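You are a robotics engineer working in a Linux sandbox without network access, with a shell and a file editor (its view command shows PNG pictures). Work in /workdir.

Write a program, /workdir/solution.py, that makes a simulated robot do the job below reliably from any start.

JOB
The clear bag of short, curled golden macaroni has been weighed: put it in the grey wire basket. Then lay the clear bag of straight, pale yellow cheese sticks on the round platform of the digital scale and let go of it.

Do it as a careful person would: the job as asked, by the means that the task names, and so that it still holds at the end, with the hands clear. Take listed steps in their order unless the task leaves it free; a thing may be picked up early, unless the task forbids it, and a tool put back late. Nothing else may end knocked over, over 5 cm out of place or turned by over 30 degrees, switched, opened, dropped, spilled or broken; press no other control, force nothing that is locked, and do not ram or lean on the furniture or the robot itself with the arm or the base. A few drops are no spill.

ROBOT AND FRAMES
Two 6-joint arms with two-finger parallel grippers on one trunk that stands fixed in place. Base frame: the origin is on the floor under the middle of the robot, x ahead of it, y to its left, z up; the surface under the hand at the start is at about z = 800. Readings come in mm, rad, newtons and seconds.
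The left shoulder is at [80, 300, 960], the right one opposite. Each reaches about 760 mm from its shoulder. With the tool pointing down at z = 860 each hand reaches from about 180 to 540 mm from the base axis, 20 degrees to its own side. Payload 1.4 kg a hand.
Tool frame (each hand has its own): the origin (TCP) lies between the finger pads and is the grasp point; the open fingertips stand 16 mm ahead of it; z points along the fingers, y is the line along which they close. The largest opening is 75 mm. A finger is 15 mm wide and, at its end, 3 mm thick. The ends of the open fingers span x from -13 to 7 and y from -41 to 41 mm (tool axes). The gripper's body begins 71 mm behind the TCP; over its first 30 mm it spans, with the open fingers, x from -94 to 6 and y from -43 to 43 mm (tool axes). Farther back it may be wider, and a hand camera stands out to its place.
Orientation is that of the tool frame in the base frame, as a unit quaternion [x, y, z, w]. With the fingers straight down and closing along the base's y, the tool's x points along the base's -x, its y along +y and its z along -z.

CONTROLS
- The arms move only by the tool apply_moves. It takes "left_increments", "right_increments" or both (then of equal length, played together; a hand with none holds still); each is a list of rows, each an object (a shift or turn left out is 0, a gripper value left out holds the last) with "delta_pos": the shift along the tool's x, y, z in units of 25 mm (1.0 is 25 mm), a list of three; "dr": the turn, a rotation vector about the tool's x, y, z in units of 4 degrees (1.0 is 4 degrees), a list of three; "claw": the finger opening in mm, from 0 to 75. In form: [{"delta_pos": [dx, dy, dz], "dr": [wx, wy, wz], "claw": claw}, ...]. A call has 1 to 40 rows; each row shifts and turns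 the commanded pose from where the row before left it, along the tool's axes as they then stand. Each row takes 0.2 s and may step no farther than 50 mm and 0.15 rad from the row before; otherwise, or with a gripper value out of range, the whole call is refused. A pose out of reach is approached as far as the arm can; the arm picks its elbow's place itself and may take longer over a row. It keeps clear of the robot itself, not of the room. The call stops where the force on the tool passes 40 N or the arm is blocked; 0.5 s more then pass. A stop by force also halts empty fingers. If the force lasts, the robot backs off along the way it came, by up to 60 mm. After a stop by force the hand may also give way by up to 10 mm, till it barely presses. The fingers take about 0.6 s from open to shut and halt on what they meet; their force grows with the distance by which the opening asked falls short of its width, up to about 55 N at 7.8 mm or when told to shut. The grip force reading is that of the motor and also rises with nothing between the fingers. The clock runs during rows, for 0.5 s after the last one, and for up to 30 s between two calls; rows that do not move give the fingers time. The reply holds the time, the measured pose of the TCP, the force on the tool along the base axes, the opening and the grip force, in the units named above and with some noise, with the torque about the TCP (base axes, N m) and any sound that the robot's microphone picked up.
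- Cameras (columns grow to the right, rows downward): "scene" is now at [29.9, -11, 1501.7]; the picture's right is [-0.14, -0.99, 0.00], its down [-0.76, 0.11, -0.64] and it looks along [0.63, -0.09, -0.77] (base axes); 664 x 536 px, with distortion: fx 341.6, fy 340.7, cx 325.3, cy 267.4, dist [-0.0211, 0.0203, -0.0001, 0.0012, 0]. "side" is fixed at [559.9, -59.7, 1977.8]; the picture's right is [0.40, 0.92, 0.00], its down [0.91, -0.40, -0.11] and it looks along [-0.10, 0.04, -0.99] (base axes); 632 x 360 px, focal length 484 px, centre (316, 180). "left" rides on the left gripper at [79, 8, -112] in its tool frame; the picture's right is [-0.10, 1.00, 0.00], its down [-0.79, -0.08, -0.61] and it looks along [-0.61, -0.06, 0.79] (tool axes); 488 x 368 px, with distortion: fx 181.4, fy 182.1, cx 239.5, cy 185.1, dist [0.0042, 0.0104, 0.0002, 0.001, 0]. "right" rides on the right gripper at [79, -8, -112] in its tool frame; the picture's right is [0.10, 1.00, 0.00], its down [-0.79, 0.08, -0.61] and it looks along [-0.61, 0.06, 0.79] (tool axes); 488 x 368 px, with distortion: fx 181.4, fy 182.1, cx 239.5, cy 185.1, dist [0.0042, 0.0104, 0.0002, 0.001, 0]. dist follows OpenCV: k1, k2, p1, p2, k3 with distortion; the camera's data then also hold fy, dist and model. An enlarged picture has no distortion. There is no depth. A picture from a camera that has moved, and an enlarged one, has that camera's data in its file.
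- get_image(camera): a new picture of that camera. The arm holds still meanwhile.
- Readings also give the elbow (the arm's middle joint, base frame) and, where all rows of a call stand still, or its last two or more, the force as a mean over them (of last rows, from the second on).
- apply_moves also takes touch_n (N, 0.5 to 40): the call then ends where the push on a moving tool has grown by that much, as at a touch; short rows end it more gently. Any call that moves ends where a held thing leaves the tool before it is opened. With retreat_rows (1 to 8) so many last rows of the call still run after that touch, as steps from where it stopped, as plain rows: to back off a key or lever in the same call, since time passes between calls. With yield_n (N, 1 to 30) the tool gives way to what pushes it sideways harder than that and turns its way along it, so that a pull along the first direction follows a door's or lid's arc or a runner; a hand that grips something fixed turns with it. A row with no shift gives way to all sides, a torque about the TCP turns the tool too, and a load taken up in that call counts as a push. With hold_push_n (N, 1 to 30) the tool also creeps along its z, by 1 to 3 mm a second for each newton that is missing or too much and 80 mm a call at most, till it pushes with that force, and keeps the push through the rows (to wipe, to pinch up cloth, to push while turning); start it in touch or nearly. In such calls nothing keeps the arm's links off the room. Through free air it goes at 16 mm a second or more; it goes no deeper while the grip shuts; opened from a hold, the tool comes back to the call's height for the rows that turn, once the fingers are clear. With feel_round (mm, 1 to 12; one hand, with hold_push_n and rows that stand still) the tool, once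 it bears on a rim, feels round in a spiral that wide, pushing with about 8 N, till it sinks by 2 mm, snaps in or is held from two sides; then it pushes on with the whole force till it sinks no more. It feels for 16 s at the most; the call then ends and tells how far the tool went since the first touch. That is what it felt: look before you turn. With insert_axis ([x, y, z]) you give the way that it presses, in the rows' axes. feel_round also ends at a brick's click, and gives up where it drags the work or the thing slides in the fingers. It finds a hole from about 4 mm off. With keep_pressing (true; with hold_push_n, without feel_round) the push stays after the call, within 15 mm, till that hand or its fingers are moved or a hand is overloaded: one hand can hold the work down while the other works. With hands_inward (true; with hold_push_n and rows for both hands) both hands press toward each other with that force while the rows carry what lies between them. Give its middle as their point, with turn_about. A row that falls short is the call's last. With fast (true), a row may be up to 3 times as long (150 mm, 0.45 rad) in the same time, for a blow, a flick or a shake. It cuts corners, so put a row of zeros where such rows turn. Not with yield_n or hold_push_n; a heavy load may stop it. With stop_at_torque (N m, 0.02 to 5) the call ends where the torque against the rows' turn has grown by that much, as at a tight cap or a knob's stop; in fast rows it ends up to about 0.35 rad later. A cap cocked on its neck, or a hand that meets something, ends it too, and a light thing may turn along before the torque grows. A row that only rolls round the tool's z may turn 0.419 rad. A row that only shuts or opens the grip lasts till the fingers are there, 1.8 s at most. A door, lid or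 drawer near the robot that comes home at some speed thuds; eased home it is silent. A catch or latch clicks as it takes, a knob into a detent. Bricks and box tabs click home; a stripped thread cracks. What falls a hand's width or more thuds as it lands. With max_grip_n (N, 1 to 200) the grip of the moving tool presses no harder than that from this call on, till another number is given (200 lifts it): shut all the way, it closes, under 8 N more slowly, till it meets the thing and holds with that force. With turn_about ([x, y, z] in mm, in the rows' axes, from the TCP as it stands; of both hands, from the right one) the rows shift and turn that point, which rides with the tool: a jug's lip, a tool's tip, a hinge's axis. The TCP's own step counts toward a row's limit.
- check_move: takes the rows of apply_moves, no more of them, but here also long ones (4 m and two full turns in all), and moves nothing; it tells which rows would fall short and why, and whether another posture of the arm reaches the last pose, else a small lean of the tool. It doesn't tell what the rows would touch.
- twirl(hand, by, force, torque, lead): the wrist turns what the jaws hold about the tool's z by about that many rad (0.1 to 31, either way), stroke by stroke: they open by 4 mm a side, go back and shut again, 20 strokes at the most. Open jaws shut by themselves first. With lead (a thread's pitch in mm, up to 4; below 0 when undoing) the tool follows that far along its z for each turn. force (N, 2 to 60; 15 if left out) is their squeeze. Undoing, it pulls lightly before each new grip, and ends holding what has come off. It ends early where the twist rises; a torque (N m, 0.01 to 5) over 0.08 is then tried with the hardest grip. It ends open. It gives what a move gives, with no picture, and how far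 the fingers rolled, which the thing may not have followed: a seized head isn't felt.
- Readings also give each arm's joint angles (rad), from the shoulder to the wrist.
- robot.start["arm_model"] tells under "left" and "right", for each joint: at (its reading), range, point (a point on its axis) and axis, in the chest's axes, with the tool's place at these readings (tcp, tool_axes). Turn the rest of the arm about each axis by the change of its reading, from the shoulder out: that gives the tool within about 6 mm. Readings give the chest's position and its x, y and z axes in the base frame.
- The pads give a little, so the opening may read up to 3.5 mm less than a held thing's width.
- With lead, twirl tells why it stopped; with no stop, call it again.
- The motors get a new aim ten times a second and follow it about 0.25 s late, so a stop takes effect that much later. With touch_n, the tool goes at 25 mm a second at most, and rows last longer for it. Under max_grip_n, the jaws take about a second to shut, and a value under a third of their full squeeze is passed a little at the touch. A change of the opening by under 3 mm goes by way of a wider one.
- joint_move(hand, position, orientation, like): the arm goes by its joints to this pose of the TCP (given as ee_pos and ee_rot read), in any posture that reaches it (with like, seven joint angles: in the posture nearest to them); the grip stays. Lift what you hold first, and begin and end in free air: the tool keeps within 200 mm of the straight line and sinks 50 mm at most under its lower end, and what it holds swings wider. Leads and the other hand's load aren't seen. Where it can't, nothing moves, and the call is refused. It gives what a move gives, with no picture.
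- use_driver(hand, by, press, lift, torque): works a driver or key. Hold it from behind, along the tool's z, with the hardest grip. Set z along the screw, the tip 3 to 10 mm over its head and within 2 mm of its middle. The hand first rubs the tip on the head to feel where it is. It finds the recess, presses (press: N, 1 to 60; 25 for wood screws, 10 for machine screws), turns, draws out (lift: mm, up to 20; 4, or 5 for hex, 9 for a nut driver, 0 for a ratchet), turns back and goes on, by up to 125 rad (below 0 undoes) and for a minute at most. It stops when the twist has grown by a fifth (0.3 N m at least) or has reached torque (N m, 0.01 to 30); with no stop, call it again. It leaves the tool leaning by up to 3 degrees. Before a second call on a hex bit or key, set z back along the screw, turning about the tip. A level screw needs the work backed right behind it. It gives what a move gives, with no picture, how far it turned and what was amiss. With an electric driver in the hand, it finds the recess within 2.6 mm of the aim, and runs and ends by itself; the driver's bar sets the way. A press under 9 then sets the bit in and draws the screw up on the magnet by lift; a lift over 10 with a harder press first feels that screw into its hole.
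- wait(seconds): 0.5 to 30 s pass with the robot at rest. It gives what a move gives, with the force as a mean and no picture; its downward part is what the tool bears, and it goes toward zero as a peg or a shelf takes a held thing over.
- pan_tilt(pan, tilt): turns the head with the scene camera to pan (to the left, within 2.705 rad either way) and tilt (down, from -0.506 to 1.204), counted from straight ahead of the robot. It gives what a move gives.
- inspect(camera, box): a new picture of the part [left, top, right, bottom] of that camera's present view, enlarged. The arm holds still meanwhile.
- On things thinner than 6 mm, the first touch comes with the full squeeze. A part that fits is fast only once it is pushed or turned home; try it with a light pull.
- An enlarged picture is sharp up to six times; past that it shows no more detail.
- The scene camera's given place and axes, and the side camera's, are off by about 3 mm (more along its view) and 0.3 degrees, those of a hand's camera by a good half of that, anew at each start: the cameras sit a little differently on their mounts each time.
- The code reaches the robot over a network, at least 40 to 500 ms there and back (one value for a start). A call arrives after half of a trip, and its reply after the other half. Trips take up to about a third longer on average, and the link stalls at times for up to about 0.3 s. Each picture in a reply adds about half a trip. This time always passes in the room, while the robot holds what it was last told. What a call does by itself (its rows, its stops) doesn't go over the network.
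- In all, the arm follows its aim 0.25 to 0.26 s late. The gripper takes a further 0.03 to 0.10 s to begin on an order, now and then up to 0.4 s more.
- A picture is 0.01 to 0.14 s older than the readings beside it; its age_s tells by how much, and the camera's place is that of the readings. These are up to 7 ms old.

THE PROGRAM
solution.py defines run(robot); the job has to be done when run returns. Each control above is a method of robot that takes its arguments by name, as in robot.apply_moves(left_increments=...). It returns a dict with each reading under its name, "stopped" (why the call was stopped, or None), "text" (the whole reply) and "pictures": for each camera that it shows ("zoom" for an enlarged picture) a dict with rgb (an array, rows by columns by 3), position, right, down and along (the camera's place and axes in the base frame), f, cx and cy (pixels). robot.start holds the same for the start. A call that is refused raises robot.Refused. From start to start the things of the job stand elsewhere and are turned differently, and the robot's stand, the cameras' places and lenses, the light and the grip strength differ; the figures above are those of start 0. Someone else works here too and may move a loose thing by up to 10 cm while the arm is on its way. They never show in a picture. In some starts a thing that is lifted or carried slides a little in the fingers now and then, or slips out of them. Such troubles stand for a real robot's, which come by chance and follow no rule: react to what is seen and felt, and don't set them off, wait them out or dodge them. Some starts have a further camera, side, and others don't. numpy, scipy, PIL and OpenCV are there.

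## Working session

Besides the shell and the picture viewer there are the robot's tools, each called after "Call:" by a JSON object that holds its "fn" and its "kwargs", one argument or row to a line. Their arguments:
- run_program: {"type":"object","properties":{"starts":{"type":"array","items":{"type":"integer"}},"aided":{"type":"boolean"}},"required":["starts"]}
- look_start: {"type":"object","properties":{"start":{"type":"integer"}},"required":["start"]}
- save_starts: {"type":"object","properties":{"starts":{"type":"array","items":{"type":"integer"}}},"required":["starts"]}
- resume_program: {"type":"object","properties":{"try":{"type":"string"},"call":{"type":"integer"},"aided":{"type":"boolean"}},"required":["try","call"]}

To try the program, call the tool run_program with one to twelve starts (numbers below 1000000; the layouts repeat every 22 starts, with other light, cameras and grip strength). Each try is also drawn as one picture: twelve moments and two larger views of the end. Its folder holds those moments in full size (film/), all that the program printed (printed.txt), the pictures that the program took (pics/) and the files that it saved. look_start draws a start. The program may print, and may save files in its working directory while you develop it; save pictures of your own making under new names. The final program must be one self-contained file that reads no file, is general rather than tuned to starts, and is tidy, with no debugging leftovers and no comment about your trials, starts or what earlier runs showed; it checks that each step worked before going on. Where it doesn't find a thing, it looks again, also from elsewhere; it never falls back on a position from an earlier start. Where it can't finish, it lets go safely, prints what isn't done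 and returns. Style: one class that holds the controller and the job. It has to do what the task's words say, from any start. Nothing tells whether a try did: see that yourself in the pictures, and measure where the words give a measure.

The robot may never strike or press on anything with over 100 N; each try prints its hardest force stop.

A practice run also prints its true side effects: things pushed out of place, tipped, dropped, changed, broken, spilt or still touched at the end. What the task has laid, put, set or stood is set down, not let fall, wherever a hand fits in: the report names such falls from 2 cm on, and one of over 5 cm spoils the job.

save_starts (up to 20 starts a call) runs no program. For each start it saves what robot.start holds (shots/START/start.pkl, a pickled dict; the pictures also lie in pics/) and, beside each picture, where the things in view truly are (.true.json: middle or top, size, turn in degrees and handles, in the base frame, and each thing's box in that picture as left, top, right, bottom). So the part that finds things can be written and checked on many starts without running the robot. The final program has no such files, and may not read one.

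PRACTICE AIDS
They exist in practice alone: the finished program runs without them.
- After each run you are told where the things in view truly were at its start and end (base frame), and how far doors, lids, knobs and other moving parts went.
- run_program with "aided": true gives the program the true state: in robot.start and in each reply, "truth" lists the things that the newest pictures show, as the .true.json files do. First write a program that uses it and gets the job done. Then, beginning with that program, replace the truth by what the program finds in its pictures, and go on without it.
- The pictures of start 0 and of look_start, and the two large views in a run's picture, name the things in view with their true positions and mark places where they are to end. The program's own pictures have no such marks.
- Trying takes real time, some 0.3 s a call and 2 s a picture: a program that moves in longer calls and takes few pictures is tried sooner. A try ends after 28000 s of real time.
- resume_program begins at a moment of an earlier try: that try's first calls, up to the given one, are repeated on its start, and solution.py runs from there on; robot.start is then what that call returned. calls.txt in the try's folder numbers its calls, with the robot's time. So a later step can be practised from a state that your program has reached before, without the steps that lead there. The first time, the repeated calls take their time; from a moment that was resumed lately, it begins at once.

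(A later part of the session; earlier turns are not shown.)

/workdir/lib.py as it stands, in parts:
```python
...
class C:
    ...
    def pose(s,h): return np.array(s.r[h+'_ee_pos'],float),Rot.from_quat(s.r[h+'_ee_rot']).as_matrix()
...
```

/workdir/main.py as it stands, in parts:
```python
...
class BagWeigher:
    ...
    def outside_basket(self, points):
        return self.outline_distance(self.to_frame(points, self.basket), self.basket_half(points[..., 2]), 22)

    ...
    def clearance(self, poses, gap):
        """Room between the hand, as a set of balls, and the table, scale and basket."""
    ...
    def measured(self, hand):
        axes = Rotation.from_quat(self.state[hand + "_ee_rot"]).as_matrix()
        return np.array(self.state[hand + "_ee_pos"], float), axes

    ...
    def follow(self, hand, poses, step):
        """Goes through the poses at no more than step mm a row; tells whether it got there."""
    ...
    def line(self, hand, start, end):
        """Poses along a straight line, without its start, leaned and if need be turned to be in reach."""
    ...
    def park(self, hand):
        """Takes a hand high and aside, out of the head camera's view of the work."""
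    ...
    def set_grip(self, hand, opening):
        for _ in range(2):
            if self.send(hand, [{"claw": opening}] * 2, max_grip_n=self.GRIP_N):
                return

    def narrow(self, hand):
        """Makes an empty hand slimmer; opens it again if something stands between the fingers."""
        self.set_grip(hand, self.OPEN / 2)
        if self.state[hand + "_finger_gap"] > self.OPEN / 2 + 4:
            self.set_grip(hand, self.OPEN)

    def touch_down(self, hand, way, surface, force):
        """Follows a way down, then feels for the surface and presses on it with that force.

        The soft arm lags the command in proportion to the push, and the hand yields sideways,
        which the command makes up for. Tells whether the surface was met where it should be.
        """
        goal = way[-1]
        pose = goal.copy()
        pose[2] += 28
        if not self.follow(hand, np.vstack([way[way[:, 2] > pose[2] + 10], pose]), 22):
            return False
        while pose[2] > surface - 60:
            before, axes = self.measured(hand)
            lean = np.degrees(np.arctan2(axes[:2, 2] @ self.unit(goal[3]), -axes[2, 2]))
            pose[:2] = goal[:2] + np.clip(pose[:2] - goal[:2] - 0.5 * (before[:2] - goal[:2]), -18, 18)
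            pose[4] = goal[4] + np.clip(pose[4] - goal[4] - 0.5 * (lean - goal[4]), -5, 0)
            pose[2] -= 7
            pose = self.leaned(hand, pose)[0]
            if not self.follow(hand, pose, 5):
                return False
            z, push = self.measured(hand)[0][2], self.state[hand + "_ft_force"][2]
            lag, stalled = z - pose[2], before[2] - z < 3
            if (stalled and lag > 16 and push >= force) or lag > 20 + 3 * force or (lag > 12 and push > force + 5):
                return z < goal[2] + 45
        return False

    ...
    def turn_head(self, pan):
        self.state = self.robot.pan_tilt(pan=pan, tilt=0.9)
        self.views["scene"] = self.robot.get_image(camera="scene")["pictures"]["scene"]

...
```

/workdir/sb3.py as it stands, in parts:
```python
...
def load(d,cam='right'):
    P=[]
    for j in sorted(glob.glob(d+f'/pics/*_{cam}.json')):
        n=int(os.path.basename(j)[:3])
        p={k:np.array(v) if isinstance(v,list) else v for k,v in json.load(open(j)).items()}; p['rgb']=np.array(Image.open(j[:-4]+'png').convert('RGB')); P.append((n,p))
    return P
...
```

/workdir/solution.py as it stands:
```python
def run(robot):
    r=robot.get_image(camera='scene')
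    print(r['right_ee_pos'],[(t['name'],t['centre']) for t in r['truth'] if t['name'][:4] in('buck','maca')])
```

View /tmp/a.png

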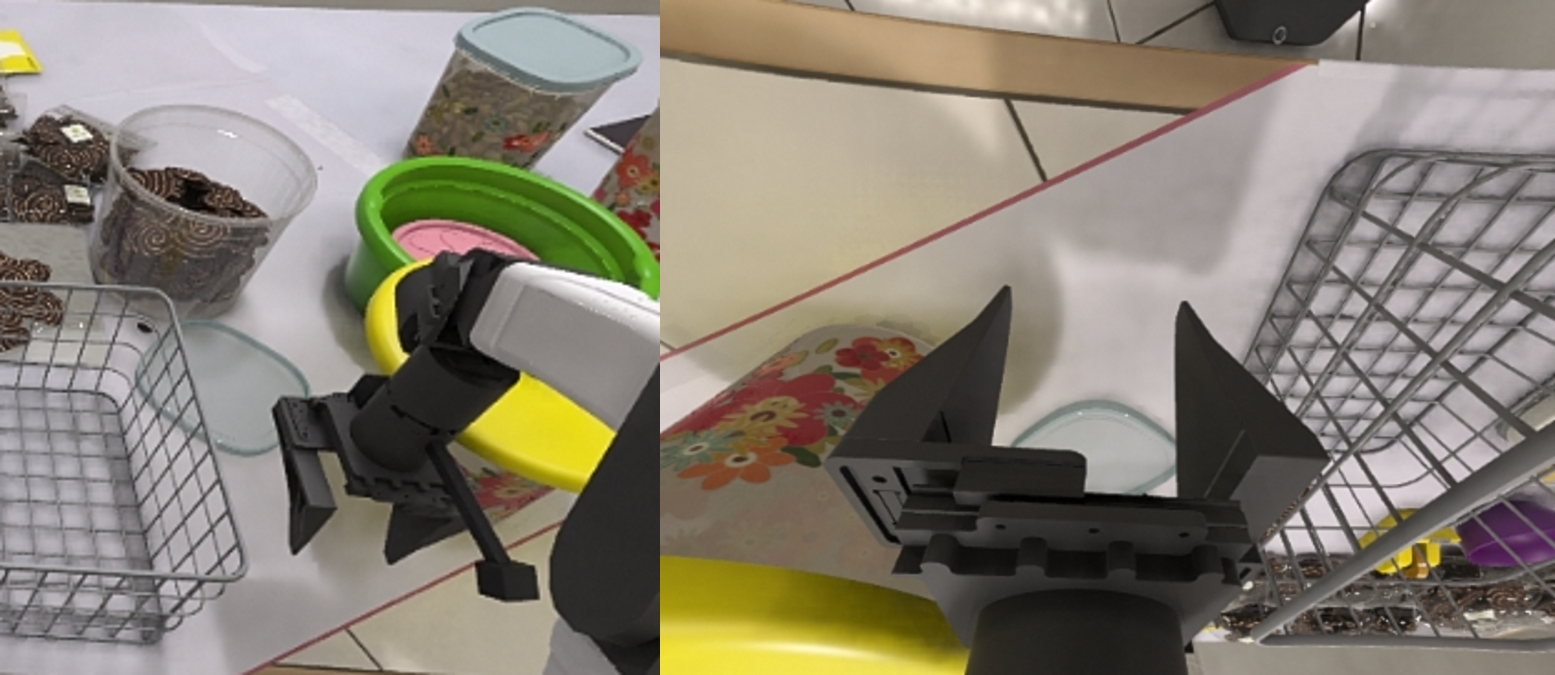

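```bash
cd /workdir && cat > e9.py <<'EOF'

def run(robot):
    np.set_printoptions(precision=1,suppress=True)
    j=BagWeigher(robot)
    def lid(tag):
        r=robot.get_image(camera='scene'); print(tag,j.measured('right')[0],[t['centre'] for t in r['truth'] if t['name'][:4]=='buck'],end=' | ')
    j.turn_head(0); lid('start')
    j.narrow('right'); lid('narrow')
    here=j.pose['right'].copy(); up=here.copy(); up[2]=j.HIGH
    j.follow('right',j.line('right',here,up),36); lid('up')
    j.park('right'); lid('parked')
EOF
cat main.py e9.py > solution.py
```

```text
(no output)
```

Call:
{"fn": "run_program", "kwargs": {
  "starts": [130,460,482,504,526,548,570,592],
  "aided": true
}}

```text
start 130: the program ran to its end; ended at 7 s after 9 calls; force stops 0; side effects: none; picture: runs/035_start130/film.png
truly, at the start (base frame, mm): macaroni snack bag middle [515.0, 59.0, 851.0], turned -90.0 degrees; delivery basket middle [460.0, -180.0, 875.0], turned 0.0 degrees; cheese stick bag middle [499.0, 268.0, 813.0], turned 103.0 degrees; round scale platform middle [500.0, 50.0, 831.0], turned -90.0 degrees; round flowered jar middle [519.0, -568.0, 886.0], turned 110.0 degrees; bucket lid middle [522.0, -572.0, 981.0], turned -90.0 degrees; see-through lid middle [613.0, -391.0, 806.0], turned -42.0 degrees; digital scale middle [470.0, 50.0, 814.0], turned -90.0 degrees; power key middle [400.0, 31.0, 826.0], slid to -0.0 (shut 0.0, open 2.0); tare key middle [400.0, 8.0, 826.0], slid to -0.0 (shut 0.0, open 2.0); spiral cracker middle [721.0, -347.0, 878.0], turned -118.0 degrees; spiral cracker middle [728.0, -375.0, 870.0], turned -113.0 degrees; spiral cracker middle [734.0, -362.0, 899.0], turned -104.0 degrees; spiral cracker middle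 [739.0, -399.0, 893.0], turned 24.0 degrees; spiral cracker middle [737.0, -373.0, 844.0], turned 129.0 degrees; snack label middle [715.0, 147.0, 809.0], turned -80.0 degrees
truly, at the end (base frame, mm): macaroni snack bag middle [515.0, 59.0, 851.0], turned -90.0 degrees; delivery basket middle [460.0, -180.0, 875.0], turned 0.0 degrees; cheese stick bag middle [499.0, 268.0, 813.0], turned 103.0 degrees; round scale platform middle [500.0, 50.0, 831.0], turned -90.0 degrees; digital scale middle [470.0, 50.0, 814.0], turned -90.0 degrees; power key middle [400.0, 31.0, 826.0], slid to -0.0 (shut 0.0, open 2.0); bucket lid middle [523.0, -573.0, 981.0], turned -90.0 degrees; tare key middle [400.0, 8.0, 826.0], slid to -0.0 (shut 0.0, open 2.0); round flowered jar middle [519.0, -568.0, 886.0], turned 110.0 degrees; snack label middle [715.0, 147.0, 809.0], turned -80.0 degrees; label bowl middle [722.0, 143.0, 822.0], turned -90.0 degrees; snack label middle [726.0, 141.0, 810.0], turned -112.0 degrees; label backing middle [726.0, 141.0, 810.0], turned -112.0 degrees; see-through lid middle [613.0, -391.0, 806.0], turned -42.0 degrees; second bag cabinet drawer middle [587.0, 280.0, 538.0], slid to 0.0 (shut 0.0, open 455.0); cracker bag middle [819.0, 251.0, 821.0], turned -96.0 degrees
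truly, parts that move: power key slides from 0 (shut) to 2 (open) mm: -0 at the start, -0 to -0 on the way, -0 at the end; tare key slides from 0 (shut) to 2 (open) mm: -0 at the start, -0 to -0 on the way, -0 at the end; second bag cabinet drawer slides from 0 (shut) to 455 (open) mm: 0 at the start, 0 to 0 on the way, 0 at the end
start [ 381.  -408.9  887.1] [[522.0, -572.0, 981.0]] | narrow [ 381.  -409.   887.1] [[522.0, -572.0, 981.0]] | up [ 381.4 -408.1 1031.9] [[523.0, -573.0, 981.0]] | parked [ 301.1 -418.1 1035.5] [[523.0, -573.0, 981.0]] |

start 460: the program ran to its end; ended at 8 s after 9 calls; force stops 0; side effects: none; picture: runs/035_start460/film.png
truly, at the start (base frame, mm): macaroni snack bag middle [515.0, 59.0, 851.0], turned -90.0 degrees; delivery basket middle [460.0, -180.0, 875.0], turned 0.0 degrees; cheese stick bag middle [499.0, 268.0, 813.0], turned 103.0 degrees; round scale platform middle [500.0, 50.0, 831.0], turned -90.0 degrees; round flowered jar middle [519.0, -568.0, 886.0], turned 110.0 degrees; bucket lid middle [522.0, -572.0, 981.0], turned -90.0 degrees; see-through lid middle [613.0, -391.0, 806.0], turned -42.0 degrees; digital scale middle [470.0, 50.0, 814.0], turned -90.0 degrees; power key middle [400.0, 31.0, 826.0], slid to -0.0 (shut 0.0, open 2.0); tare key middle [400.0, 8.0, 826.0], slid to -0.0 (shut 0.0, open 2.0); cracker crumb middle [695.0, -326.0, 803.0], turned -90.0 degrees; spiral cracker middle [721.0, -347.0, 878.0], turned -118.0 degrees; spiral cracker middle [728.0, -375.0, 870.0], turned -113.0 degrees; spiral cracker middle [734.0, -362.0, 899.0], turned -104.0 degrees; spiral cracker middle [739.0, -399.0, 893.0], turned 24.0 degrees; snack label middle [715.0, 147.0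, 809.0], turned -80.0 degrees
truly, at the end (base frame, mm): macaroni snack bag middle [515.0, 59.0, 851.0], turned -90.0 degrees; delivery basket middle [460.0, -180.0, 875.0], turned 0.0 degrees; cheese stick bag middle [499.0, 268.0, 813.0], turned 103.0 degrees; round scale platform middle [500.0, 50.0, 831.0], turned -90.0 degrees; digital scale middle [470.0, 50.0, 814.0], turned -90.0 degrees; power key middle [400.0, 31.0, 826.0], slid to -0.0 (shut 0.0, open 2.0); bucket lid middle [522.0, -572.0, 981.0], turned -90.0 degrees; tare key middle [400.0, 8.0, 826.0], slid to -0.0 (shut 0.0, open 2.0); round flowered jar middle [519.0, -568.0, 886.0], turned 110.0 degrees; snack label middle [715.0, 147.0, 809.0], turned -80.0 degrees; label bowl middle [722.0, 143.0, 822.0], turned -90.0 degrees; snack label middle [726.0, 141.0, 810.0], turned -112.0 degrees; label backing middle [726.0, 141.0, 810.0], turned -112.0 degrees; see-through lid middle [613.0, -391.0, 806.0], turned -42.0 degrees; second bag cabinet drawer middle [587.0, 280.0, 538.0], slid to 0.0 (shut 0.0, open 455.0); cracker bag middle [819.0, 251.0, 821.0], turned -96.0 degrees
truly, parts that move: power key slides from 0 (shut) to 2 (open) mm: -0 at the start, -0 to -0 on the way, -0 at the end; tare key slides from 0 (shut) to 2 (open) mm: -0 at the start, -0 to -0 on the way, -0 at the end; second bag cabinet drawer slides from 0 (shut) to 455 (open) mm: 0 at the start, 0 to 0 on the way, 0 at the end
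start [ 378.2 -408.2  886. ] [[522.0, -572.0, 981.0]] | narrow [ 378.3 -407.8  886.3] [[522.0, -572.0, 981.0]] | up [ 379.9 -407.  1031.6] [[522.0, -572.0, 981.0]] | parked [ 302.  -418.7 1036.5] [[522.0, -572.0, 981.0]] |

start 482: the program ran to its end; ended at 8 s after 9 calls; force stops 0; side effects: none; picture: runs/035_start482/film.png
truly, at the start (base frame, mm): macaroni snack bag middle [515.0, 59.0, 851.0], turned -90.0 degrees; delivery basket middle [460.0, -180.0, 875.0], turned 0.0 degrees; cheese stick bag middle [499.0, 268.0, 813.0], turned 103.0 degrees; round scale platform middle [500.0, 50.0, 831.0], turned -90.0 degrees; round flowered jar middle [519.0, -568.0, 886.0], turned 110.0 degrees; bucket lid middle [522.0, -572.0, 981.0], turned -90.0 degrees; see-through lid middle [613.0, -391.0, 806.0], turned -42.0 degrees; digital scale middle [470.0, 50.0, 814.0], turned -90.0 degrees; power key middle [400.0, 31.0, 826.0], slid to -0.0 (shut 0.0, open 2.0); tare key middle [400.0, 8.0, 826.0], slid to -0.0 (shut 0.0, open 2.0); cracker crumb middle [695.0, -326.0, 803.0], turned -90.0 degrees; spiral cracker middle [721.0, -347.0, 878.0], turned -118.0 degrees; spiral cracker middle [728.0, -375.0, 870.0], turned -113.0 degrees; spiral cracker middle [734.0, -362.0, 899.0], turned -104.0 degrees; spiral cracker middle [739.0, -399.0, 893.0], turned 24.0 degrees; snack label middle [715.0, 147.0, 809.0], turned -80.0 degrees
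truly, at the end (base frame, mm): macaroni snack bag middle [515.0, 59.0, 851.0], turned -90.0 degrees; delivery basket middle [460.0, -180.0, 875.0], turned 0.0 degrees; cheese stick bag middle [499.0, 268.0, 813.0], turned 103.0 degrees; round scale platform middle [500.0, 50.0, 831.0], turned -90.0 degrees; digital scale middle [470.0, 50.0, 814.0], turned -90.0 degrees; power key middle [400.0, 31.0, 826.0], slid to -0.0 (shut 0.0, open 2.0); bucket lid middle [522.0, -572.0, 981.0], turned -90.0 degrees; tare key middle [400.0, 8.0, 826.0], slid to -0.0 (shut 0.0, open 2.0); round flowered jar middle [519.0, -568.0, 886.0], turned 110.0 degrees; snack label middle [715.0, 147.0, 809.0], turned -80.0 degrees; label bowl middle [722.0, 143.0, 822.0], turned -90.0 degrees; snack label middle [726.0, 141.0, 810.0], turned -112.0 degrees; label backing middle [726.0, 141.0, 810.0], turned -112.0 degrees; see-through lid middle [613.0, -391.0, 806.0], turned -42.0 degrees; second bag cabinet drawer middle [587.0, 280.0, 538.0], slid to 0.0 (shut 0.0, open 455.0); cracker bag middle [819.0, 251.0, 821.0], turned -96.0 degrees
truly, parts that move: power key slides from 0 (shut) to 2 (open) mm: -0 at the start, -0 to -0 on the way, -0 at the end; tare key slides from 0 (shut) to 2 (open) mm: -0 at the start, -0 to -0 on the way, -0 at the end; second bag cabinet drawer slides from 0 (shut) to 455 (open) mm: 0 at the start, 0 to 0 on the way, 0 at the end
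start [ 378.1 -408.1  886.2] [[522.0, -572.0, 981.0]] | narrow [ 378.2 -407.5  886. ] [[522.0, -572.0, 981.0]] | up [ 379.1 -407.8 1033.9] [[522.0, -572.0, 981.0]] | parked [ 302.6 -418.3 1036.5] [[522.0, -572.0, 981.0]] |

start 504: the program ran to its end; ended at 9 s after 9 calls; force stops 0; side effects: none; picture: runs/035_start504/film.png
truly, at the start (base frame, mm): macaroni snack bag middle [515.0, 59.0, 851.0], turned -90.0 degrees; delivery basket middle [460.0, -180.0, 875.0], turned 0.0 degrees; cheese stick bag middle [499.0, 268.0, 813.0], turned 103.0 degrees; round scale platform middle [500.0, 50.0, 831.0], turned -90.0 degrees; round flowered jar middle [519.0, -568.0, 886.0], turned 110.0 degrees; bucket lid middle [522.0, -572.0, 981.0], turned -90.0 degrees; see-through lid middle [613.0, -391.0, 806.0], turned -42.0 degrees; digital scale middle [470.0, 50.0, 814.0], turned -90.0 degrees; power key middle [400.0, 31.0, 826.0], slid to -0.0 (shut 0.0, open 2.0); tare key middle [400.0, 8.0, 826.0], slid to -0.0 (shut 0.0, open 2.0); spiral cracker middle [721.0, -347.0, 878.0], turned -118.0 degrees; spiral cracker middle [728.0, -375.0, 870.0], turned -113.0 degrees; spiral cracker middle [734.0, -362.0, 899.0], turned -104.0 degrees; spiral cracker middle [739.0, -399.0, 893.0], turned 24.0 degrees; snack label middle [715.0, 147.0, 809.0], turned -80.0 degrees; spiral cracker middle [738.0, -348.0, 840.0], turned 139.0 degrees
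truly, at the end (base frame, mm): macaroni snack bag middle [515.0, 59.0, 851.0], turned -90.0 degrees; delivery basket middle [460.0, -180.0, 875.0], turned 0.0 degrees; cheese stick bag middle [499.0, 268.0, 813.0], turned 103.0 degrees; round scale platform middle [500.0, 50.0, 831.0], turned -90.0 degrees; digital scale middle [470.0, 50.0, 814.0], turned -90.0 degrees; power key middle [400.0, 31.0, 826.0], slid to -0.0 (shut 0.0, open 2.0); bucket lid middle [523.0, -574.0, 981.0], turned -90.0 degrees; tare key middle [400.0, 8.0, 826.0], slid to -0.0 (shut 0.0, open 2.0); round flowered jar middle [519.0, -568.0, 886.0], turned 110.0 degrees; snack label middle [715.0, 147.0, 809.0], turned -80.0 degrees; label bowl middle [722.0, 143.0, 822.0], turned -90.0 degrees; snack label middle [726.0, 141.0, 810.0], turned -112.0 degrees; label backing middle [726.0, 141.0, 810.0], turned -112.0 degrees; see-through lid middle [613.0, -391.0, 806.0], turned -42.0 degrees; second bag cabinet drawer middle [587.0, 280.0, 538.0], slid to 0.0 (shut 0.0, open 455.0); cracker bag middle [819.0, 251.0, 821.0], turned -96.0 degrees
truly, parts that move: power key slides from 0 (shut) to 2 (open) mm: -0 at the start, -0 to -0 on the way, -0 at the end; tare key slides from 0 (shut) to 2 (open) mm: -0 at the start, -0 to -0 on the way, -0 at the end; second bag cabinet drawer slides from 0 (shut) to 455 (open) mm: 0 at the start, 0 to 0 on the way, 0 at the end
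start [ 381.2 -409.   887. ] [[522.0, -572.0, 981.0]] | narrow [ 381.2 -409.   887.1] [[522.0, -572.0, 981.0]] | up [ 380.6 -410.7 1031.1] [[523.0, -574.0, 981.0]] | parked [ 301.6 -417.7 1035.3] [[523.0, -574.0, 981.0]] |

start 526: the program ran to its end; ended at 11 s after 9 calls; force stops 0; side effects: none; picture: runs/035_start526/film.png
truly, at the start (base frame, mm): macaroni snack bag middle [515.0, 59.0, 851.0], turned -90.0 degrees; delivery basket middle [460.0, -180.0, 875.0], turned 0.0 degrees; cheese stick bag middle [499.0, 268.0, 813.0], turned 103.0 degrees; round scale platform middle [500.0, 50.0, 831.0], turned -90.0 degrees; round flowered jar middle [519.0, -568.0, 886.0], turned 110.0 degrees; bucket lid middle [522.0, -572.0, 981.0], turned -90.0 degrees; see-through lid middle [613.0, -391.0, 806.0], turned -42.0 degrees; digital scale middle [470.0, 50.0, 814.0], turned -90.0 degrees; power key middle [400.0, 31.0, 826.0], slid to -0.0 (shut 0.0, open 2.0); tare key middle [400.0, 8.0, 826.0], slid to -0.0 (shut 0.0, open 2.0); spiral cracker middle [721.0, -347.0, 878.0], turned -118.0 degrees; spiral cracker middle [728.0, -375.0, 870.0], turned -113.0 degrees; spiral cracker middle [739.0, -399.0, 893.0], turned 24.0 degrees; spiral cracker middle [734.0, -362.0, 899.0], turned -104.0 degrees; spiral cracker middle [737.0, -373.0, 844.0], turned 129.0 degrees; snack label middle [715.0, 147.0, 809.0], turned -80.0 degrees
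truly, at the end (base frame, mm): macaroni snack bag middle [515.0, 59.0, 851.0], turned -90.0 degrees; delivery basket middle [460.0, -180.0, 875.0], turned 0.0 degrees; cheese stick bag middle [499.0, 268.0, 813.0], turned 103.0 degrees; round scale platform middle [500.0, 50.0, 831.0], turned -90.0 degrees; digital scale middle [470.0, 50.0, 814.0], turned -90.0 degrees; power key middle [400.0, 31.0, 826.0], slid to -0.0 (shut 0.0, open 2.0); bucket lid middle [524.0, -575.0, 981.0], turned -90.0 degrees; tare key middle [400.0, 8.0, 826.0], slid to -0.0 (shut 0.0, open 2.0); round flowered jar middle [519.0, -568.0, 886.0], turned 110.0 degrees; snack label middle [715.0, 147.0, 809.0], turned -80.0 degrees; label bowl middle [722.0, 143.0, 822.0], turned -90.0 degrees; snack label middle [726.0, 141.0, 810.0], turned -112.0 degrees; label backing middle [726.0, 141.0, 810.0], turned -112.0 degrees; see-through lid middle [613.0, -391.0, 806.0], turned -42.0 degrees; second bag cabinet drawer middle [587.0, 280.0, 538.0], slid to 0.0 (shut 0.0, open 455.0); cracker bag middle [819.0, 251.0, 821.0], turned -96.0 degrees
truly, parts that move: power key slides from 0 (shut) to 2 (open) mm: -0 at the start, -0 to -0 on the way, -0 at the end; tare key slides from 0 (shut) to 2 (open) mm: -0 at the start, -0 to -0 on the way, -0 at the end; second bag cabinet drawer slides from 0 (shut) to 455 (open) mm: 0 at the start, 0 to 0 on the way, 0 at the end
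start [ 380.  -409.6  885.5] [[522.0, -572.0, 981.0]] | narrow [ 380.  -409.6  885.5] [[522.0, -572.0, 981.0]] | up [ 379.3 -408.6 1032.6] [[524.0, -575.0, 981.0]] | parked [ 301.5 -418.7 1036.9] [[524.0, -575.0, 981.0]] |

start 548: the program ran to its end; ended at 9 s after 9 calls; force stops 0; side effects: none; picture: runs/035_start548/film.png
truly, at the start (base frame, mm): macaroni snack bag middle [515.0, 59.0, 851.0], turned -90.0 degrees; delivery basket middle [460.0, -180.0, 875.0], turned 0.0 degrees; cheese stick bag middle [499.0, 268.0, 813.0], turned 103.0 degrees; round scale platform middle [500.0, 50.0, 831.0], turned -90.0 degrees; round flowered jar middle [519.0, -568.0, 886.0], turned 110.0 degrees; bucket lid middle [522.0, -572.0, 981.0], turned -90.0 degrees; see-through lid middle [613.0, -391.0, 806.0], turned -42.0 degrees; digital scale middle [470.0, 50.0, 814.0], turned -90.0 degrees; power key middle [400.0, 31.0, 826.0], slid to -0.0 (shut 0.0, open 2.0); tare key middle [400.0, 8.0, 826.0], slid to -0.0 (shut 0.0, open 2.0); spiral cracker middle [721.0, -347.0, 878.0], turned -118.0 degrees; spiral cracker middle [728.0, -375.0, 870.0], turned -113.0 degrees; spiral cracker middle [739.0, -399.0, 893.0], turned 24.0 degrees; spiral cracker middle [734.0, -362.0, 899.0], turned -104.0 degrees; spiral cracker middle [737.0, -373.0, 844.0], turned 129.0 degrees; snack label middle [715.0, 147.0, 809.0], turned -80.0 degrees
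truly, at the end (base frame, mm): macaroni snack bag middle [515.0, 59.0, 851.0], turned -90.0 degrees; delivery basket middle [460.0, -180.0, 875.0], turned 0.0 degrees; cheese stick bag middle [499.0, 268.0, 813.0], turned 103.0 degrees; round scale platform middle [500.0, 50.0, 831.0], turned -90.0 degrees; digital scale middle [470.0, 50.0, 814.0], turned -90.0 degrees; power key middle [400.0, 31.0, 826.0], slid to -0.0 (shut 0.0, open 2.0); bucket lid middle [523.0, -574.0, 981.0], turned -90.0 degrees; tare key middle [400.0, 8.0, 826.0], slid to -0.0 (shut 0.0, open 2.0); round flowered jar middle [519.0, -568.0, 886.0], turned 110.0 degrees; snack label middle [715.0, 147.0, 809.0], turned -80.0 degrees; label bowl middle [722.0, 143.0, 822.0], turned -90.0 degrees; snack label middle [726.0, 141.0, 810.0], turned -112.0 degrees; label backing middle [726.0, 141.0, 810.0], turned -112.0 degrees; see-through lid middle [613.0, -391.0, 806.0], turned -42.0 degrees; second bag cabinet drawer middle [587.0, 280.0, 538.0], slid to 0.0 (shut 0.0, open 455.0); cracker bag middle [819.0, 251.0, 821.0], turned -96.0 degrees
truly, parts that move: power key slides from 0 (shut) to 2 (open) mm: -0 at the start, -0 to -0 on the way, -0 at the end; tare key slides from 0 (shut) to 2 (open) mm: -0 at the start, -0 to -0 on the way, -0 at the end; second bag cabinet drawer slides from 0 (shut) to 455 (open) mm: 0 at the start, 0 to 0 on the way, 0 at the end
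start [ 379.6 -409.   885.5] [[522.0, -572.0, 981.0]] | narrow [ 379.6 -408.9  885.5] [[522.0, -572.0, 981.0]] | up [ 378.8 -409.5 1032.5] [[523.0, -574.0, 981.0]] | parked [ 302.2 -417.8 1036.5] [[523.0, -574.0, 981.0]] |

start 570: the program ran to its end; ended at 10 s after 9 calls; force stops 0; side effects: none; picture: runs/035_start570/film.png
truly, at the start (base frame, mm): macaroni snack bag middle [515.0, 59.0, 851.0], turned -90.0 degrees; delivery basket middle [460.0, -180.0, 875.0], turned 0.0 degrees; cheese stick bag middle [499.0, 268.0, 813.0], turned 103.0 degrees; round scale platform middle [500.0, 50.0, 831.0], turned -90.0 degrees; round flowered jar middle [519.0, -568.0, 886.0], turned 110.0 degrees; bucket lid middle [522.0, -572.0, 981.0], turned -90.0 degrees; see-through lid middle [613.0, -391.0, 806.0], turned -42.0 degrees; digital scale middle [470.0, 50.0, 814.0], turned -90.0 degrees; power key middle [400.0, 31.0, 826.0], slid to -0.0 (shut 0.0, open 2.0); tare key middle [400.0, 8.0, 826.0], slid to -0.0 (shut 0.0, open 2.0); cracker crumb middle [695.0, -326.0, 803.0], turned -90.0 degrees; spiral cracker middle [721.0, -347.0, 878.0], turned -118.0 degrees; spiral cracker middle [728.0, -375.0, 870.0], turned -113.0 degrees; spiral cracker middle [734.0, -362.0, 899.0], turned -104.0 degrees; spiral cracker middle [739.0, -399.0, 893.0], turned 24.0 degrees; spiral cracker middle [737.0, -373.0, 844.0], turned 129.0 degrees
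truly, at the end (base frame, mm): macaroni snack bag middle [515.0, 59.0, 851.0], turned -90.0 degrees; delivery basket middle [460.0, -180.0, 875.0], turned 0.0 degrees; cheese stick bag middle [499.0, 268.0, 813.0], turned 103.0 degrees; round scale platform middle [500.0, 50.0, 831.0], turned -90.0 degrees; digital scale middle [470.0, 50.0, 814.0], turned -90.0 degrees; bucket lid middle [522.0, -572.0, 981.0], turned -90.0 degrees; power key middle [400.0, 31.0, 826.0], slid to -0.0 (shut 0.0, open 2.0); tare key middle [400.0, 8.0, 826.0], slid to -0.0 (shut 0.0, open 2.0); round flowered jar middle [519.0, -568.0, 886.0], turned 110.0 degrees; snack label middle [715.0, 147.0, 809.0], turned -80.0 degrees; label bowl middle [722.0, 143.0, 822.0], turned -90.0 degrees; snack label middle [726.0, 141.0, 810.0], turned -112.0 degrees; label backing middle [726.0, 141.0, 810.0], turned -112.0 degrees; see-through lid middle [613.0, -391.0, 806.0], turned -42.0 degrees; second bag cabinet drawer middle [587.0, 280.0, 538.0], slid to 0.0 (shut 0.0, open 455.0); cracker bag middle [819.0, 251.0, 821.0], turned -96.0 degrees
truly, parts that move: power key slides from 0 (shut) to 2 (open) mm: -0 at the start, -0 to -0 on the way, -0 at the end; tare key slides from 0 (shut) to 2 (open) mm: -0 at the start, -0 to -0 on the way, -0 at the end; second bag cabinet drawer slides from 0 (shut) to 455 (open) mm: 0 at the start, 0 to 0 on the way, 0 at the end
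start [ 378.2 -408.2  886. ] [[522.0, -572.0, 981.0]] | narrow [ 378.3 -407.9  886.1] [[522.0, -572.0, 981.0]] | up [ 380.2 -408.7 1033.5] [[522.0, -572.0, 981.0]] | parked [ 302.1 -418.8 1036.6] [[522.0, -572.0, 981.0]] |

start 592: the program ran to its end; ended at 13 s after 9 calls; force stops 0; side effects: none; picture: runs/035_start592/film.png
truly, at the start (base frame, mm): macaroni snack bag middle [515.0, 59.0, 851.0], turned -90.0 degrees; delivery basket middle [460.0, -180.0, 875.0], turned 0.0 degrees; cheese stick bag middle [499.0, 268.0, 813.0], turned 103.0 degrees; round scale platform middle [500.0, 50.0, 831.0], turned -90.0 degrees; round flowered jar middle [519.0, -568.0, 886.0], turned 110.0 degrees; bucket lid middle [522.0, -572.0, 981.0], turned -90.0 degrees; see-through lid middle [613.0, -391.0, 806.0], turned -42.0 degrees; digital scale middle [470.0, 50.0, 814.0], turned -90.0 degrees; power key middle [400.0, 31.0, 826.0], slid to -0.0 (shut 0.0, open 2.0); tare key middle [400.0, 8.0, 826.0], slid to -0.0 (shut 0.0, open 2.0); spiral cracker middle [721.0, -347.0, 878.0], turned -118.0 degrees; spiral cracker middle [728.0, -375.0, 870.0], turned -113.0 degrees; spiral cracker middle [734.0, -362.0, 899.0], turned -104.0 degrees; spiral cracker middle [739.0, -399.0, 893.0], turned 24.0 degrees; spiral cracker middle [737.0, -373.0, 844.0], turned 129.0 degrees; snack label middle [715.0, 147.0, 809.0], turned -80.0 degrees
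truly, at the end (base frame, mm): macaroni snack bag middle [515.0, 59.0, 851.0], turned -90.0 degrees; delivery basket middle [460.0, -180.0, 875.0], turned 0.0 degrees; cheese stick bag middle [499.0, 268.0, 813.0], turned 103.0 degrees; round scale platform middle [500.0, 50.0, 831.0], turned -90.0 degrees; digital scale middle [470.0, 50.0, 814.0], turned -90.0 degrees; power key middle [400.0, 31.0, 826.0], slid to -0.0 (shut 0.0, open 2.0); bucket lid middle [523.0, -573.0, 981.0], turned -90.0 degrees; tare key middle [400.0, 8.0, 826.0], slid to -0.0 (shut 0.0, open 2.0); round flowered jar middle [519.0, -568.0, 886.0], turned 110.0 degrees; snack label middle [715.0, 147.0, 809.0], turned -80.0 degrees; label bowl middle [722.0, 143.0, 822.0], turned -90.0 degrees; snack label middle [726.0, 141.0, 810.0], turned -112.0 degrees; label backing middle [726.0, 141.0, 810.0], turned -112.0 degrees; see-through lid middle [613.0, -391.0, 806.0], turned -42.0 degrees; second bag cabinet drawer middle [587.0, 280.0, 538.0], slid to 0.0 (shut 0.0, open 455.0); cracker bag middle [819.0, 251.0, 821.0], turned -96.0 degrees
truly, parts that move: power key slides from 0 (shut) to 2 (open) mm: -0 at the start, -0 to -0 on the way, -0 at the end; tare key slides from 0 (shut) to 2 (open) mm: -0 at the start, -0 to -0 on the way, -0 at the end; second bag cabinet drawer slides from 0 (shut) to 455 (open) mm: 0 at the start, 0 to 0 on the way, 0 at the end
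start [ 381.1 -408.8  886.8] [[522.0, -572.0, 981.0]] | narrow [ 381.1 -408.8  886.9] [[522.0, -572.0, 981.0]] | up [ 381.7 -408.6 1033.9] [[523.0, -573.0, 981.0]] | parked [ 302.3 -418.2 1036.7] [[523.0, -573.0, 981.0]] |
```

```bash
cd /workdir && python - <<'EOF'
import pickle,glob,json,numpy as np
from main import BagWeigher as B
np.set_printoptions(precision=0,suppress=True,linewidth=200)
for d in sorted(glob.glob('shots/*'),key=lambda s:int(s.split('/')[1])):
    s=pickle.load(open(d+'/start.pkl','rb')); T={}
    for f in glob.glob(d+'/pics/*.true.json'):
        t=json.load(open(f)); t=t if isinstance(t,list) else t.get('things',t)
        for x in t: T[x['name']]=x
    class R: start=s
    j=B(R); b=T['delivery basket']; j.basket=np.r_[b['centre'][:2],b['yaw']]; j.scale=np.r_[np.array(T['digital scale']['centre'][:2])+[30,0],0]
    p=j.pose['right']; q=p.copy(); q[:2]-=12*p[:2]/np.linalg.norm(p[:2])
    def fing(p,gap):
        pts=np.array([[p[0]+dx,p[1]+sd*(gap/2+dy),p[2]+dz] for sd in(-1,1) for dx,dy,dz in((-7,2,-16),(13,2,-16),(-7,4,20),(25,8,20),(-7,8,60),(60,16,60))])
        return np.abs(j.outside_basket(pts)).min()
    print(d[6:],p[:3],j.basket,'fingers open %.0f narrow %.0f drawn %.0f'%(fing(p,75),fing(p,37),fing(q,37)),'balls %.0f %.0f'%(j.clearance(p,37),j.clearance(q,37)))
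EOF
```

```text
0 [ 378. -409.  875.] [ 510. -180.    0.] fingers open 70 narrow 89 drawn 80 balls 71 62
1 [ 398. -301.  884.] [ 510. -280.    0.] fingers open 23 narrow 23 drawn 13 balls 20 11
2 [ 389. -221.  886.] [ 510. -230.    0.] fingers open 13 narrow 13 drawn 3 balls 11 0
3 [ 379. -409.  884.] [ 510. -180.    0.] fingers open 69 narrow 88 drawn 79 balls 70 61
4 [ 388. -221.  885.] [ 460. -230.    0.] fingers open 44 narrow 62 drawn 52 balls 34 37
5 [ 389. -222.  886.] [ 510. -230.    0.] fingers open 14 narrow 14 drawn 4 balls 12 1
6 [ 308. -300.  885.] [ 561. -230.    0.] fingers open 46 narrow 46 drawn 55 balls 7 16
7 [ 393. -221.  889.] [ 510. -230.    0.] fingers open 18 narrow 18 drawn 7 balls 15 5
8 [ 389. -222.  887.] [ 510. -230.    0.] fingers open 14 narrow 14 drawn 4 balls 12 1
9 [ 307. -300.  884.] [ 560. -230.    0.] fingers open 46 narrow 46 drawn 55 balls 7 16
10 [ 307. -300.  884.] [ 560. -180.    0.] fingers open 47 narrow 47 drawn 55 balls 8 16
11 [ 394. -221.  888.] [ 510. -230.    0.] fingers open 18 narrow 18 drawn 8 balls 16 5
12 [ 307. -300.  884.] [ 560. -230.    0.] fingers open 46 narrow 46 drawn 55 balls 7 16
13 [ 387. -223.  882.] [ 460. -230.    0.] fingers open 46 narrow 61 drawn 51 balls 32 35
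14 [ 389. -223.  886.] [ 510. -230.    0.] fingers open 14 narrow 14 drawn 3 balls 11 1
15 [ 389. -223.  886.] [ 510. -230.    0.] fingers open 13 narrow 13 drawn 3 balls 11 0
16 [ 307. -300.  885.] [ 560. -230.    0.] fingers open 47 narrow 47 drawn 55 balls 8 16
17 [ 393. -221.  888.] [ 510. -230.    0.] fingers open 18 narrow 18 drawn 7 balls 15 5
18 [ 387. -219.  885.] [ 461. -189. -178.] fingers open 24 narrow 43 drawn 49 balls 26 32
19 [ 390. -222.  889.] [ 510. -230.    0.] fingers open 15 narrow 15 drawn 4 balls 12 2
20 [ 380. -409.  886.] [ 460. -180.    0.] fingers open 69 narrow 88 drawn 80 balls 71 62
21 [ 397. -300.  885.] [ 460. -280.    0.] fingers open 33 narrow 52 drawn 59 balls 33 34
```

```bash
cd /workdir && cp main.py main_v5.py && python - <<'EOF'
s=open('main.py').read()
a=s.index("    def narrow("); b=s.index("    def touch_down(")
s=s[:a]+'''    def narrow(self, hand):
        """Makes an empty hand slimmer and eases it inward, away from the tall things at the table's side.

        If something stands between the fingers, it opens again and stays where it is.
        """
        self.set_grip(hand, self.OPEN / 2)
        if self.state[hand + "_finger_gap"] > self.OPEN / 2 + 4:
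            self.set_grip(hand, self.OPEN)
        else:
            self.follow(hand, self.pose[hand] - [0, 14 * self.SIDE[hand], 0, 0, 0, 0], 8)

'''+s[b:]
open('main.py','w').write(s)
EOF
cat main.py e9.py > solution.py
```

```text
(no output)
```

Call:
{"fn": "run_program", "kwargs": {
  "starts": [504,526,548],
  "aided": true
}}

```text
start 504: the program ran to its end; ended at 11 s after 10 calls; force stops 0; side effects: none; picture: runs/036_start504/film.png
truly, at the start (base frame, mm): macaroni snack bag middle [515.0, 59.0, 851.0], turned -90.0 degrees; delivery basket middle [460.0, -180.0, 875.0], turned 0.0 degrees; cheese stick bag middle [499.0, 268.0, 813.0], turned 103.0 degrees; round scale platform middle [500.0, 50.0, 831.0], turned -90.0 degrees; round flowered jar middle [519.0, -568.0, 886.0], turned 110.0 degrees; bucket lid middle [522.0, -572.0, 981.0], turned -90.0 degrees; see-through lid middle [613.0, -391.0, 806.0], turned -42.0 degrees; digital scale middle [470.0, 50.0, 814.0], turned -90.0 degrees; power key middle [400.0, 31.0, 826.0], slid to -0.0 (shut 0.0, open 2.0); tare key middle [400.0, 8.0, 826.0], slid to -0.0 (shut 0.0, open 2.0); spiral cracker middle [721.0, -347.0, 878.0], turned -118.0 degrees; spiral cracker middle [728.0, -375.0, 870.0], turned -113.0 degrees; spiral cracker middle [734.0, -362.0, 899.0], turned -104.0 degrees; spiral cracker middle [739.0, -399.0, 893.0], turned 24.0 degrees; snack label middle [715.0, 147.0, 809.0], turned -80.0 degrees; spiral cracker middle [738.0, -348.0, 840.0], turned 139.0 degrees
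truly, at the end (base frame, mm): macaroni snack bag middle [515.0, 59.0, 851.0], turned -90.0 degrees; delivery basket middle [460.0, -180.0, 875.0], turned 0.0 degrees; cheese stick bag middle [499.0, 268.0, 813.0], turned 103.0 degrees; round scale platform middle [500.0, 50.0, 831.0], turned -90.0 degrees; digital scale middle [470.0, 50.0, 814.0], turned -90.0 degrees; power key middle [400.0, 31.0, 826.0], slid to -0.0 (shut 0.0, open 2.0); bucket lid middle [522.0, -572.0, 981.0], turned -90.0 degrees; tare key middle [400.0, 8.0, 826.0], slid to -0.0 (shut 0.0, open 2.0); round flowered jar middle [519.0, -568.0, 886.0], turned 110.0 degrees; snack label middle [715.0, 147.0, 809.0], turned -80.0 degrees; label bowl middle [722.0, 143.0, 822.0], turned -90.0 degrees; snack label middle [726.0, 141.0, 810.0], turned -112.0 degrees; label backing middle [726.0, 141.0, 810.0], turned -112.0 degrees; see-through lid middle [613.0, -391.0, 806.0], turned -42.0 degrees; second bag cabinet drawer middle [587.0, 280.0, 538.0], slid to 0.0 (shut 0.0, open 455.0); cracker bag middle [819.0, 251.0, 821.0], turned -96.0 degrees
truly, parts that move: power key slides from 0 (shut) to 2 (open) mm: -0 at the start, -0 to -0 on the way, -0 at the end; tare key slides from 0 (shut) to 2 (open) mm: -0 at the start, -0 to -0 on the way, -0 at the end; second bag cabinet drawer slides from 0 (shut) to 455 (open) mm: 0 at the start, 0 to 0 on the way, 0 at the end
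start [ 381.2 -409.   887. ] [[522.0, -572.0, 981.0]] | narrow [ 382.2 -397.2  886.8] [[522.0, -572.0, 981.0]] | up [ 380.6 -393.8 1033.3] [[522.0, -572.0, 981.0]] | parked [ 301.6 -418.3 1037.2] [[522.0, -572.0, 981.0]] |

start 526: the program ran to its end; ended at 12 s after 10 calls; force stops 0; side effects: none; picture: runs/036_start526/film.png
truly, at the start (base frame, mm): macaroni snack bag middle [515.0, 59.0, 851.0], turned -90.0 degrees; delivery basket middle [460.0, -180.0, 875.0], turned 0.0 degrees; cheese stick bag middle [499.0, 268.0, 813.0], turned 103.0 degrees; round scale platform middle [500.0, 50.0, 831.0], turned -90.0 degrees; round flowered jar middle [519.0, -568.0, 886.0], turned 110.0 degrees; bucket lid middle [522.0, -572.0, 981.0], turned -90.0 degrees; see-through lid middle [613.0, -391.0, 806.0], turned -42.0 degrees; digital scale middle [470.0, 50.0, 814.0], turned -90.0 degrees; power key middle [400.0, 31.0, 826.0], slid to -0.0 (shut 0.0, open 2.0); tare key middle [400.0, 8.0, 826.0], slid to -0.0 (shut 0.0, open 2.0); spiral cracker middle [721.0, -347.0, 878.0], turned -118.0 degrees; spiral cracker middle [728.0, -375.0, 870.0], turned -113.0 degrees; spiral cracker middle [739.0, -399.0, 893.0], turned 24.0 degrees; spiral cracker middle [734.0, -362.0, 899.0], turned -104.0 degrees; spiral cracker middle [737.0, -373.0, 844.0], turned 129.0 degrees; snack label middle [715.0, 147.0, 809.0], turned -80.0 degrees
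truly, at the end (base frame, mm): macaroni snack bag middle [515.0, 59.0, 851.0], turned -90.0 degrees; delivery basket middle [460.0, -180.0, 875.0], turned 0.0 degrees; cheese stick bag middle [499.0, 268.0, 813.0], turned 103.0 degrees; round scale platform middle [500.0, 50.0, 831.0], turned -90.0 degrees; digital scale middle [470.0, 50.0, 814.0], turned -90.0 degrees; power key middle [400.0, 31.0, 826.0], slid to -0.0 (shut 0.0, open 2.0); bucket lid middle [522.0, -572.0, 981.0], turned -90.0 degrees; tare key middle [400.0, 8.0, 826.0], slid to -0.0 (shut 0.0, open 2.0); round flowered jar middle [519.0, -568.0, 886.0], turned 110.0 degrees; snack label middle [715.0, 147.0, 809.0], turned -80.0 degrees; label bowl middle [722.0, 143.0, 822.0], turned -90.0 degrees; snack label middle [726.0, 141.0, 810.0], turned -112.0 degrees; label backing middle [726.0, 141.0, 810.0], turned -112.0 degrees; see-through lid middle [613.0, -391.0, 806.0], turned -42.0 degrees; second bag cabinet drawer middle [587.0, 280.0, 538.0], slid to 0.0 (shut 0.0, open 455.0); cracker bag middle [819.0, 251.0, 821.0], turned -96.0 degrees
truly, parts that move: power key slides from 0 (shut) to 2 (open) mm: -0 at the start, -0 to -0 on the way, -0 at the end; tare key slides from 0 (shut) to 2 (open) mm: -0 at the start, -0 to -0 on the way, -0 at the end; second bag cabinet drawer slides from 0 (shut) to 455 (open) mm: 0 at the start, 0 to 0 on the way, 0 at the end
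start [ 380.  -409.6  885.5] [[522.0, -572.0, 981.0]] | narrow [ 381.  -397.7  884.9] [[522.0, -572.0, 981.0]] | up [ 378.5 -395.5 1033.5] [[522.0, -572.0, 981.0]] | parked [ 301.1 -418.5 1036.7] [[522.0, -572.0, 981.0]] |

start 548: the program ran to its end; ended at 11 s after 10 calls; force stops 0; side effects: none; picture: runs/036_start548/film.png
truly, at the start (base frame, mm): macaroni snack bag middle [515.0, 59.0, 851.0], turned -90.0 degrees; delivery basket middle [460.0, -180.0, 875.0], turned 0.0 degrees; cheese stick bag middle [499.0, 268.0, 813.0], turned 103.0 degrees; round scale platform middle [500.0, 50.0, 831.0], turned -90.0 degrees; round flowered jar middle [519.0, -568.0, 886.0], turned 110.0 degrees; bucket lid middle [522.0, -572.0, 981.0], turned -90.0 degrees; see-through lid middle [613.0, -391.0, 806.0], turned -42.0 degrees; digital scale middle [470.0, 50.0, 814.0], turned -90.0 degrees; power key middle [400.0, 31.0, 826.0], slid to -0.0 (shut 0.0, open 2.0); tare key middle [400.0, 8.0, 826.0], slid to -0.0 (shut 0.0, open 2.0); spiral cracker middle [721.0, -347.0, 878.0], turned -118.0 degrees; spiral cracker middle [728.0, -375.0, 870.0], turned -113.0 degrees; spiral cracker middle [739.0, -399.0, 893.0], turned 24.0 degrees; spiral cracker middle [734.0, -362.0, 899.0], turned -104.0 degrees; spiral cracker middle [737.0, -373.0, 844.0], turned 129.0 degrees; snack label middle [715.0, 147.0, 809.0], turned -80.0 degrees
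truly, at the end (base frame, mm): macaroni snack bag middle [515.0, 59.0, 851.0], turned -90.0 degrees; delivery basket middle [460.0, -180.0, 875.0], turned 0.0 degrees; cheese stick bag middle [499.0, 268.0, 813.0], turned 103.0 degrees; round scale platform middle [500.0, 50.0, 831.0], turned -90.0 degrees; digital scale middle [470.0, 50.0, 814.0], turned -90.0 degrees; power key middle [400.0, 31.0, 826.0], slid to -0.0 (shut 0.0, open 2.0); bucket lid middle [522.0, -572.0, 981.0], turned -90.0 degrees; tare key middle [400.0, 8.0, 826.0], slid to -0.0 (shut 0.0, open 2.0); round flowered jar middle [519.0, -568.0, 886.0], turned 110.0 degrees; snack label middle [715.0, 147.0, 809.0], turned -80.0 degrees; label bowl middle [722.0, 143.0, 822.0], turned -90.0 degrees; snack label middle [726.0, 141.0, 810.0], turned -112.0 degrees; label backing middle [726.0, 141.0, 810.0], turned -112.0 degrees; see-through lid middle [613.0, -391.0, 806.0], turned -42.0 degrees; second bag cabinet drawer middle [587.0, 280.0, 538.0], slid to 0.0 (shut 0.0, open 455.0); cracker bag middle [819.0, 251.0, 821.0], turned -96.0 degrees
truly, parts that move: power key slides from 0 (shut) to 2 (open) mm: -0 at the start, -0 to -0 on the way, -0 at the end; tare key slides from 0 (shut) to 2 (open) mm: -0 at the start, -0 to -0 on the way, -0 at the end; second bag cabinet drawer slides from 0 (shut) to 455 (open) mm: 0 at the start, 0 to 0 on the way, 0 at the end
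start [ 379.6 -409.   885.5] [[522.0, -572.0, 981.0]] | narrow [ 381.2 -396.   884.9] [[522.0, -572.0, 981.0]] | up [ 381.  -393.4 1034. ] [[522.0, -572.0, 981.0]] | parked [ 301.5 -416.7 1036. ] [[522.0, -572.0, 981.0]] |
```

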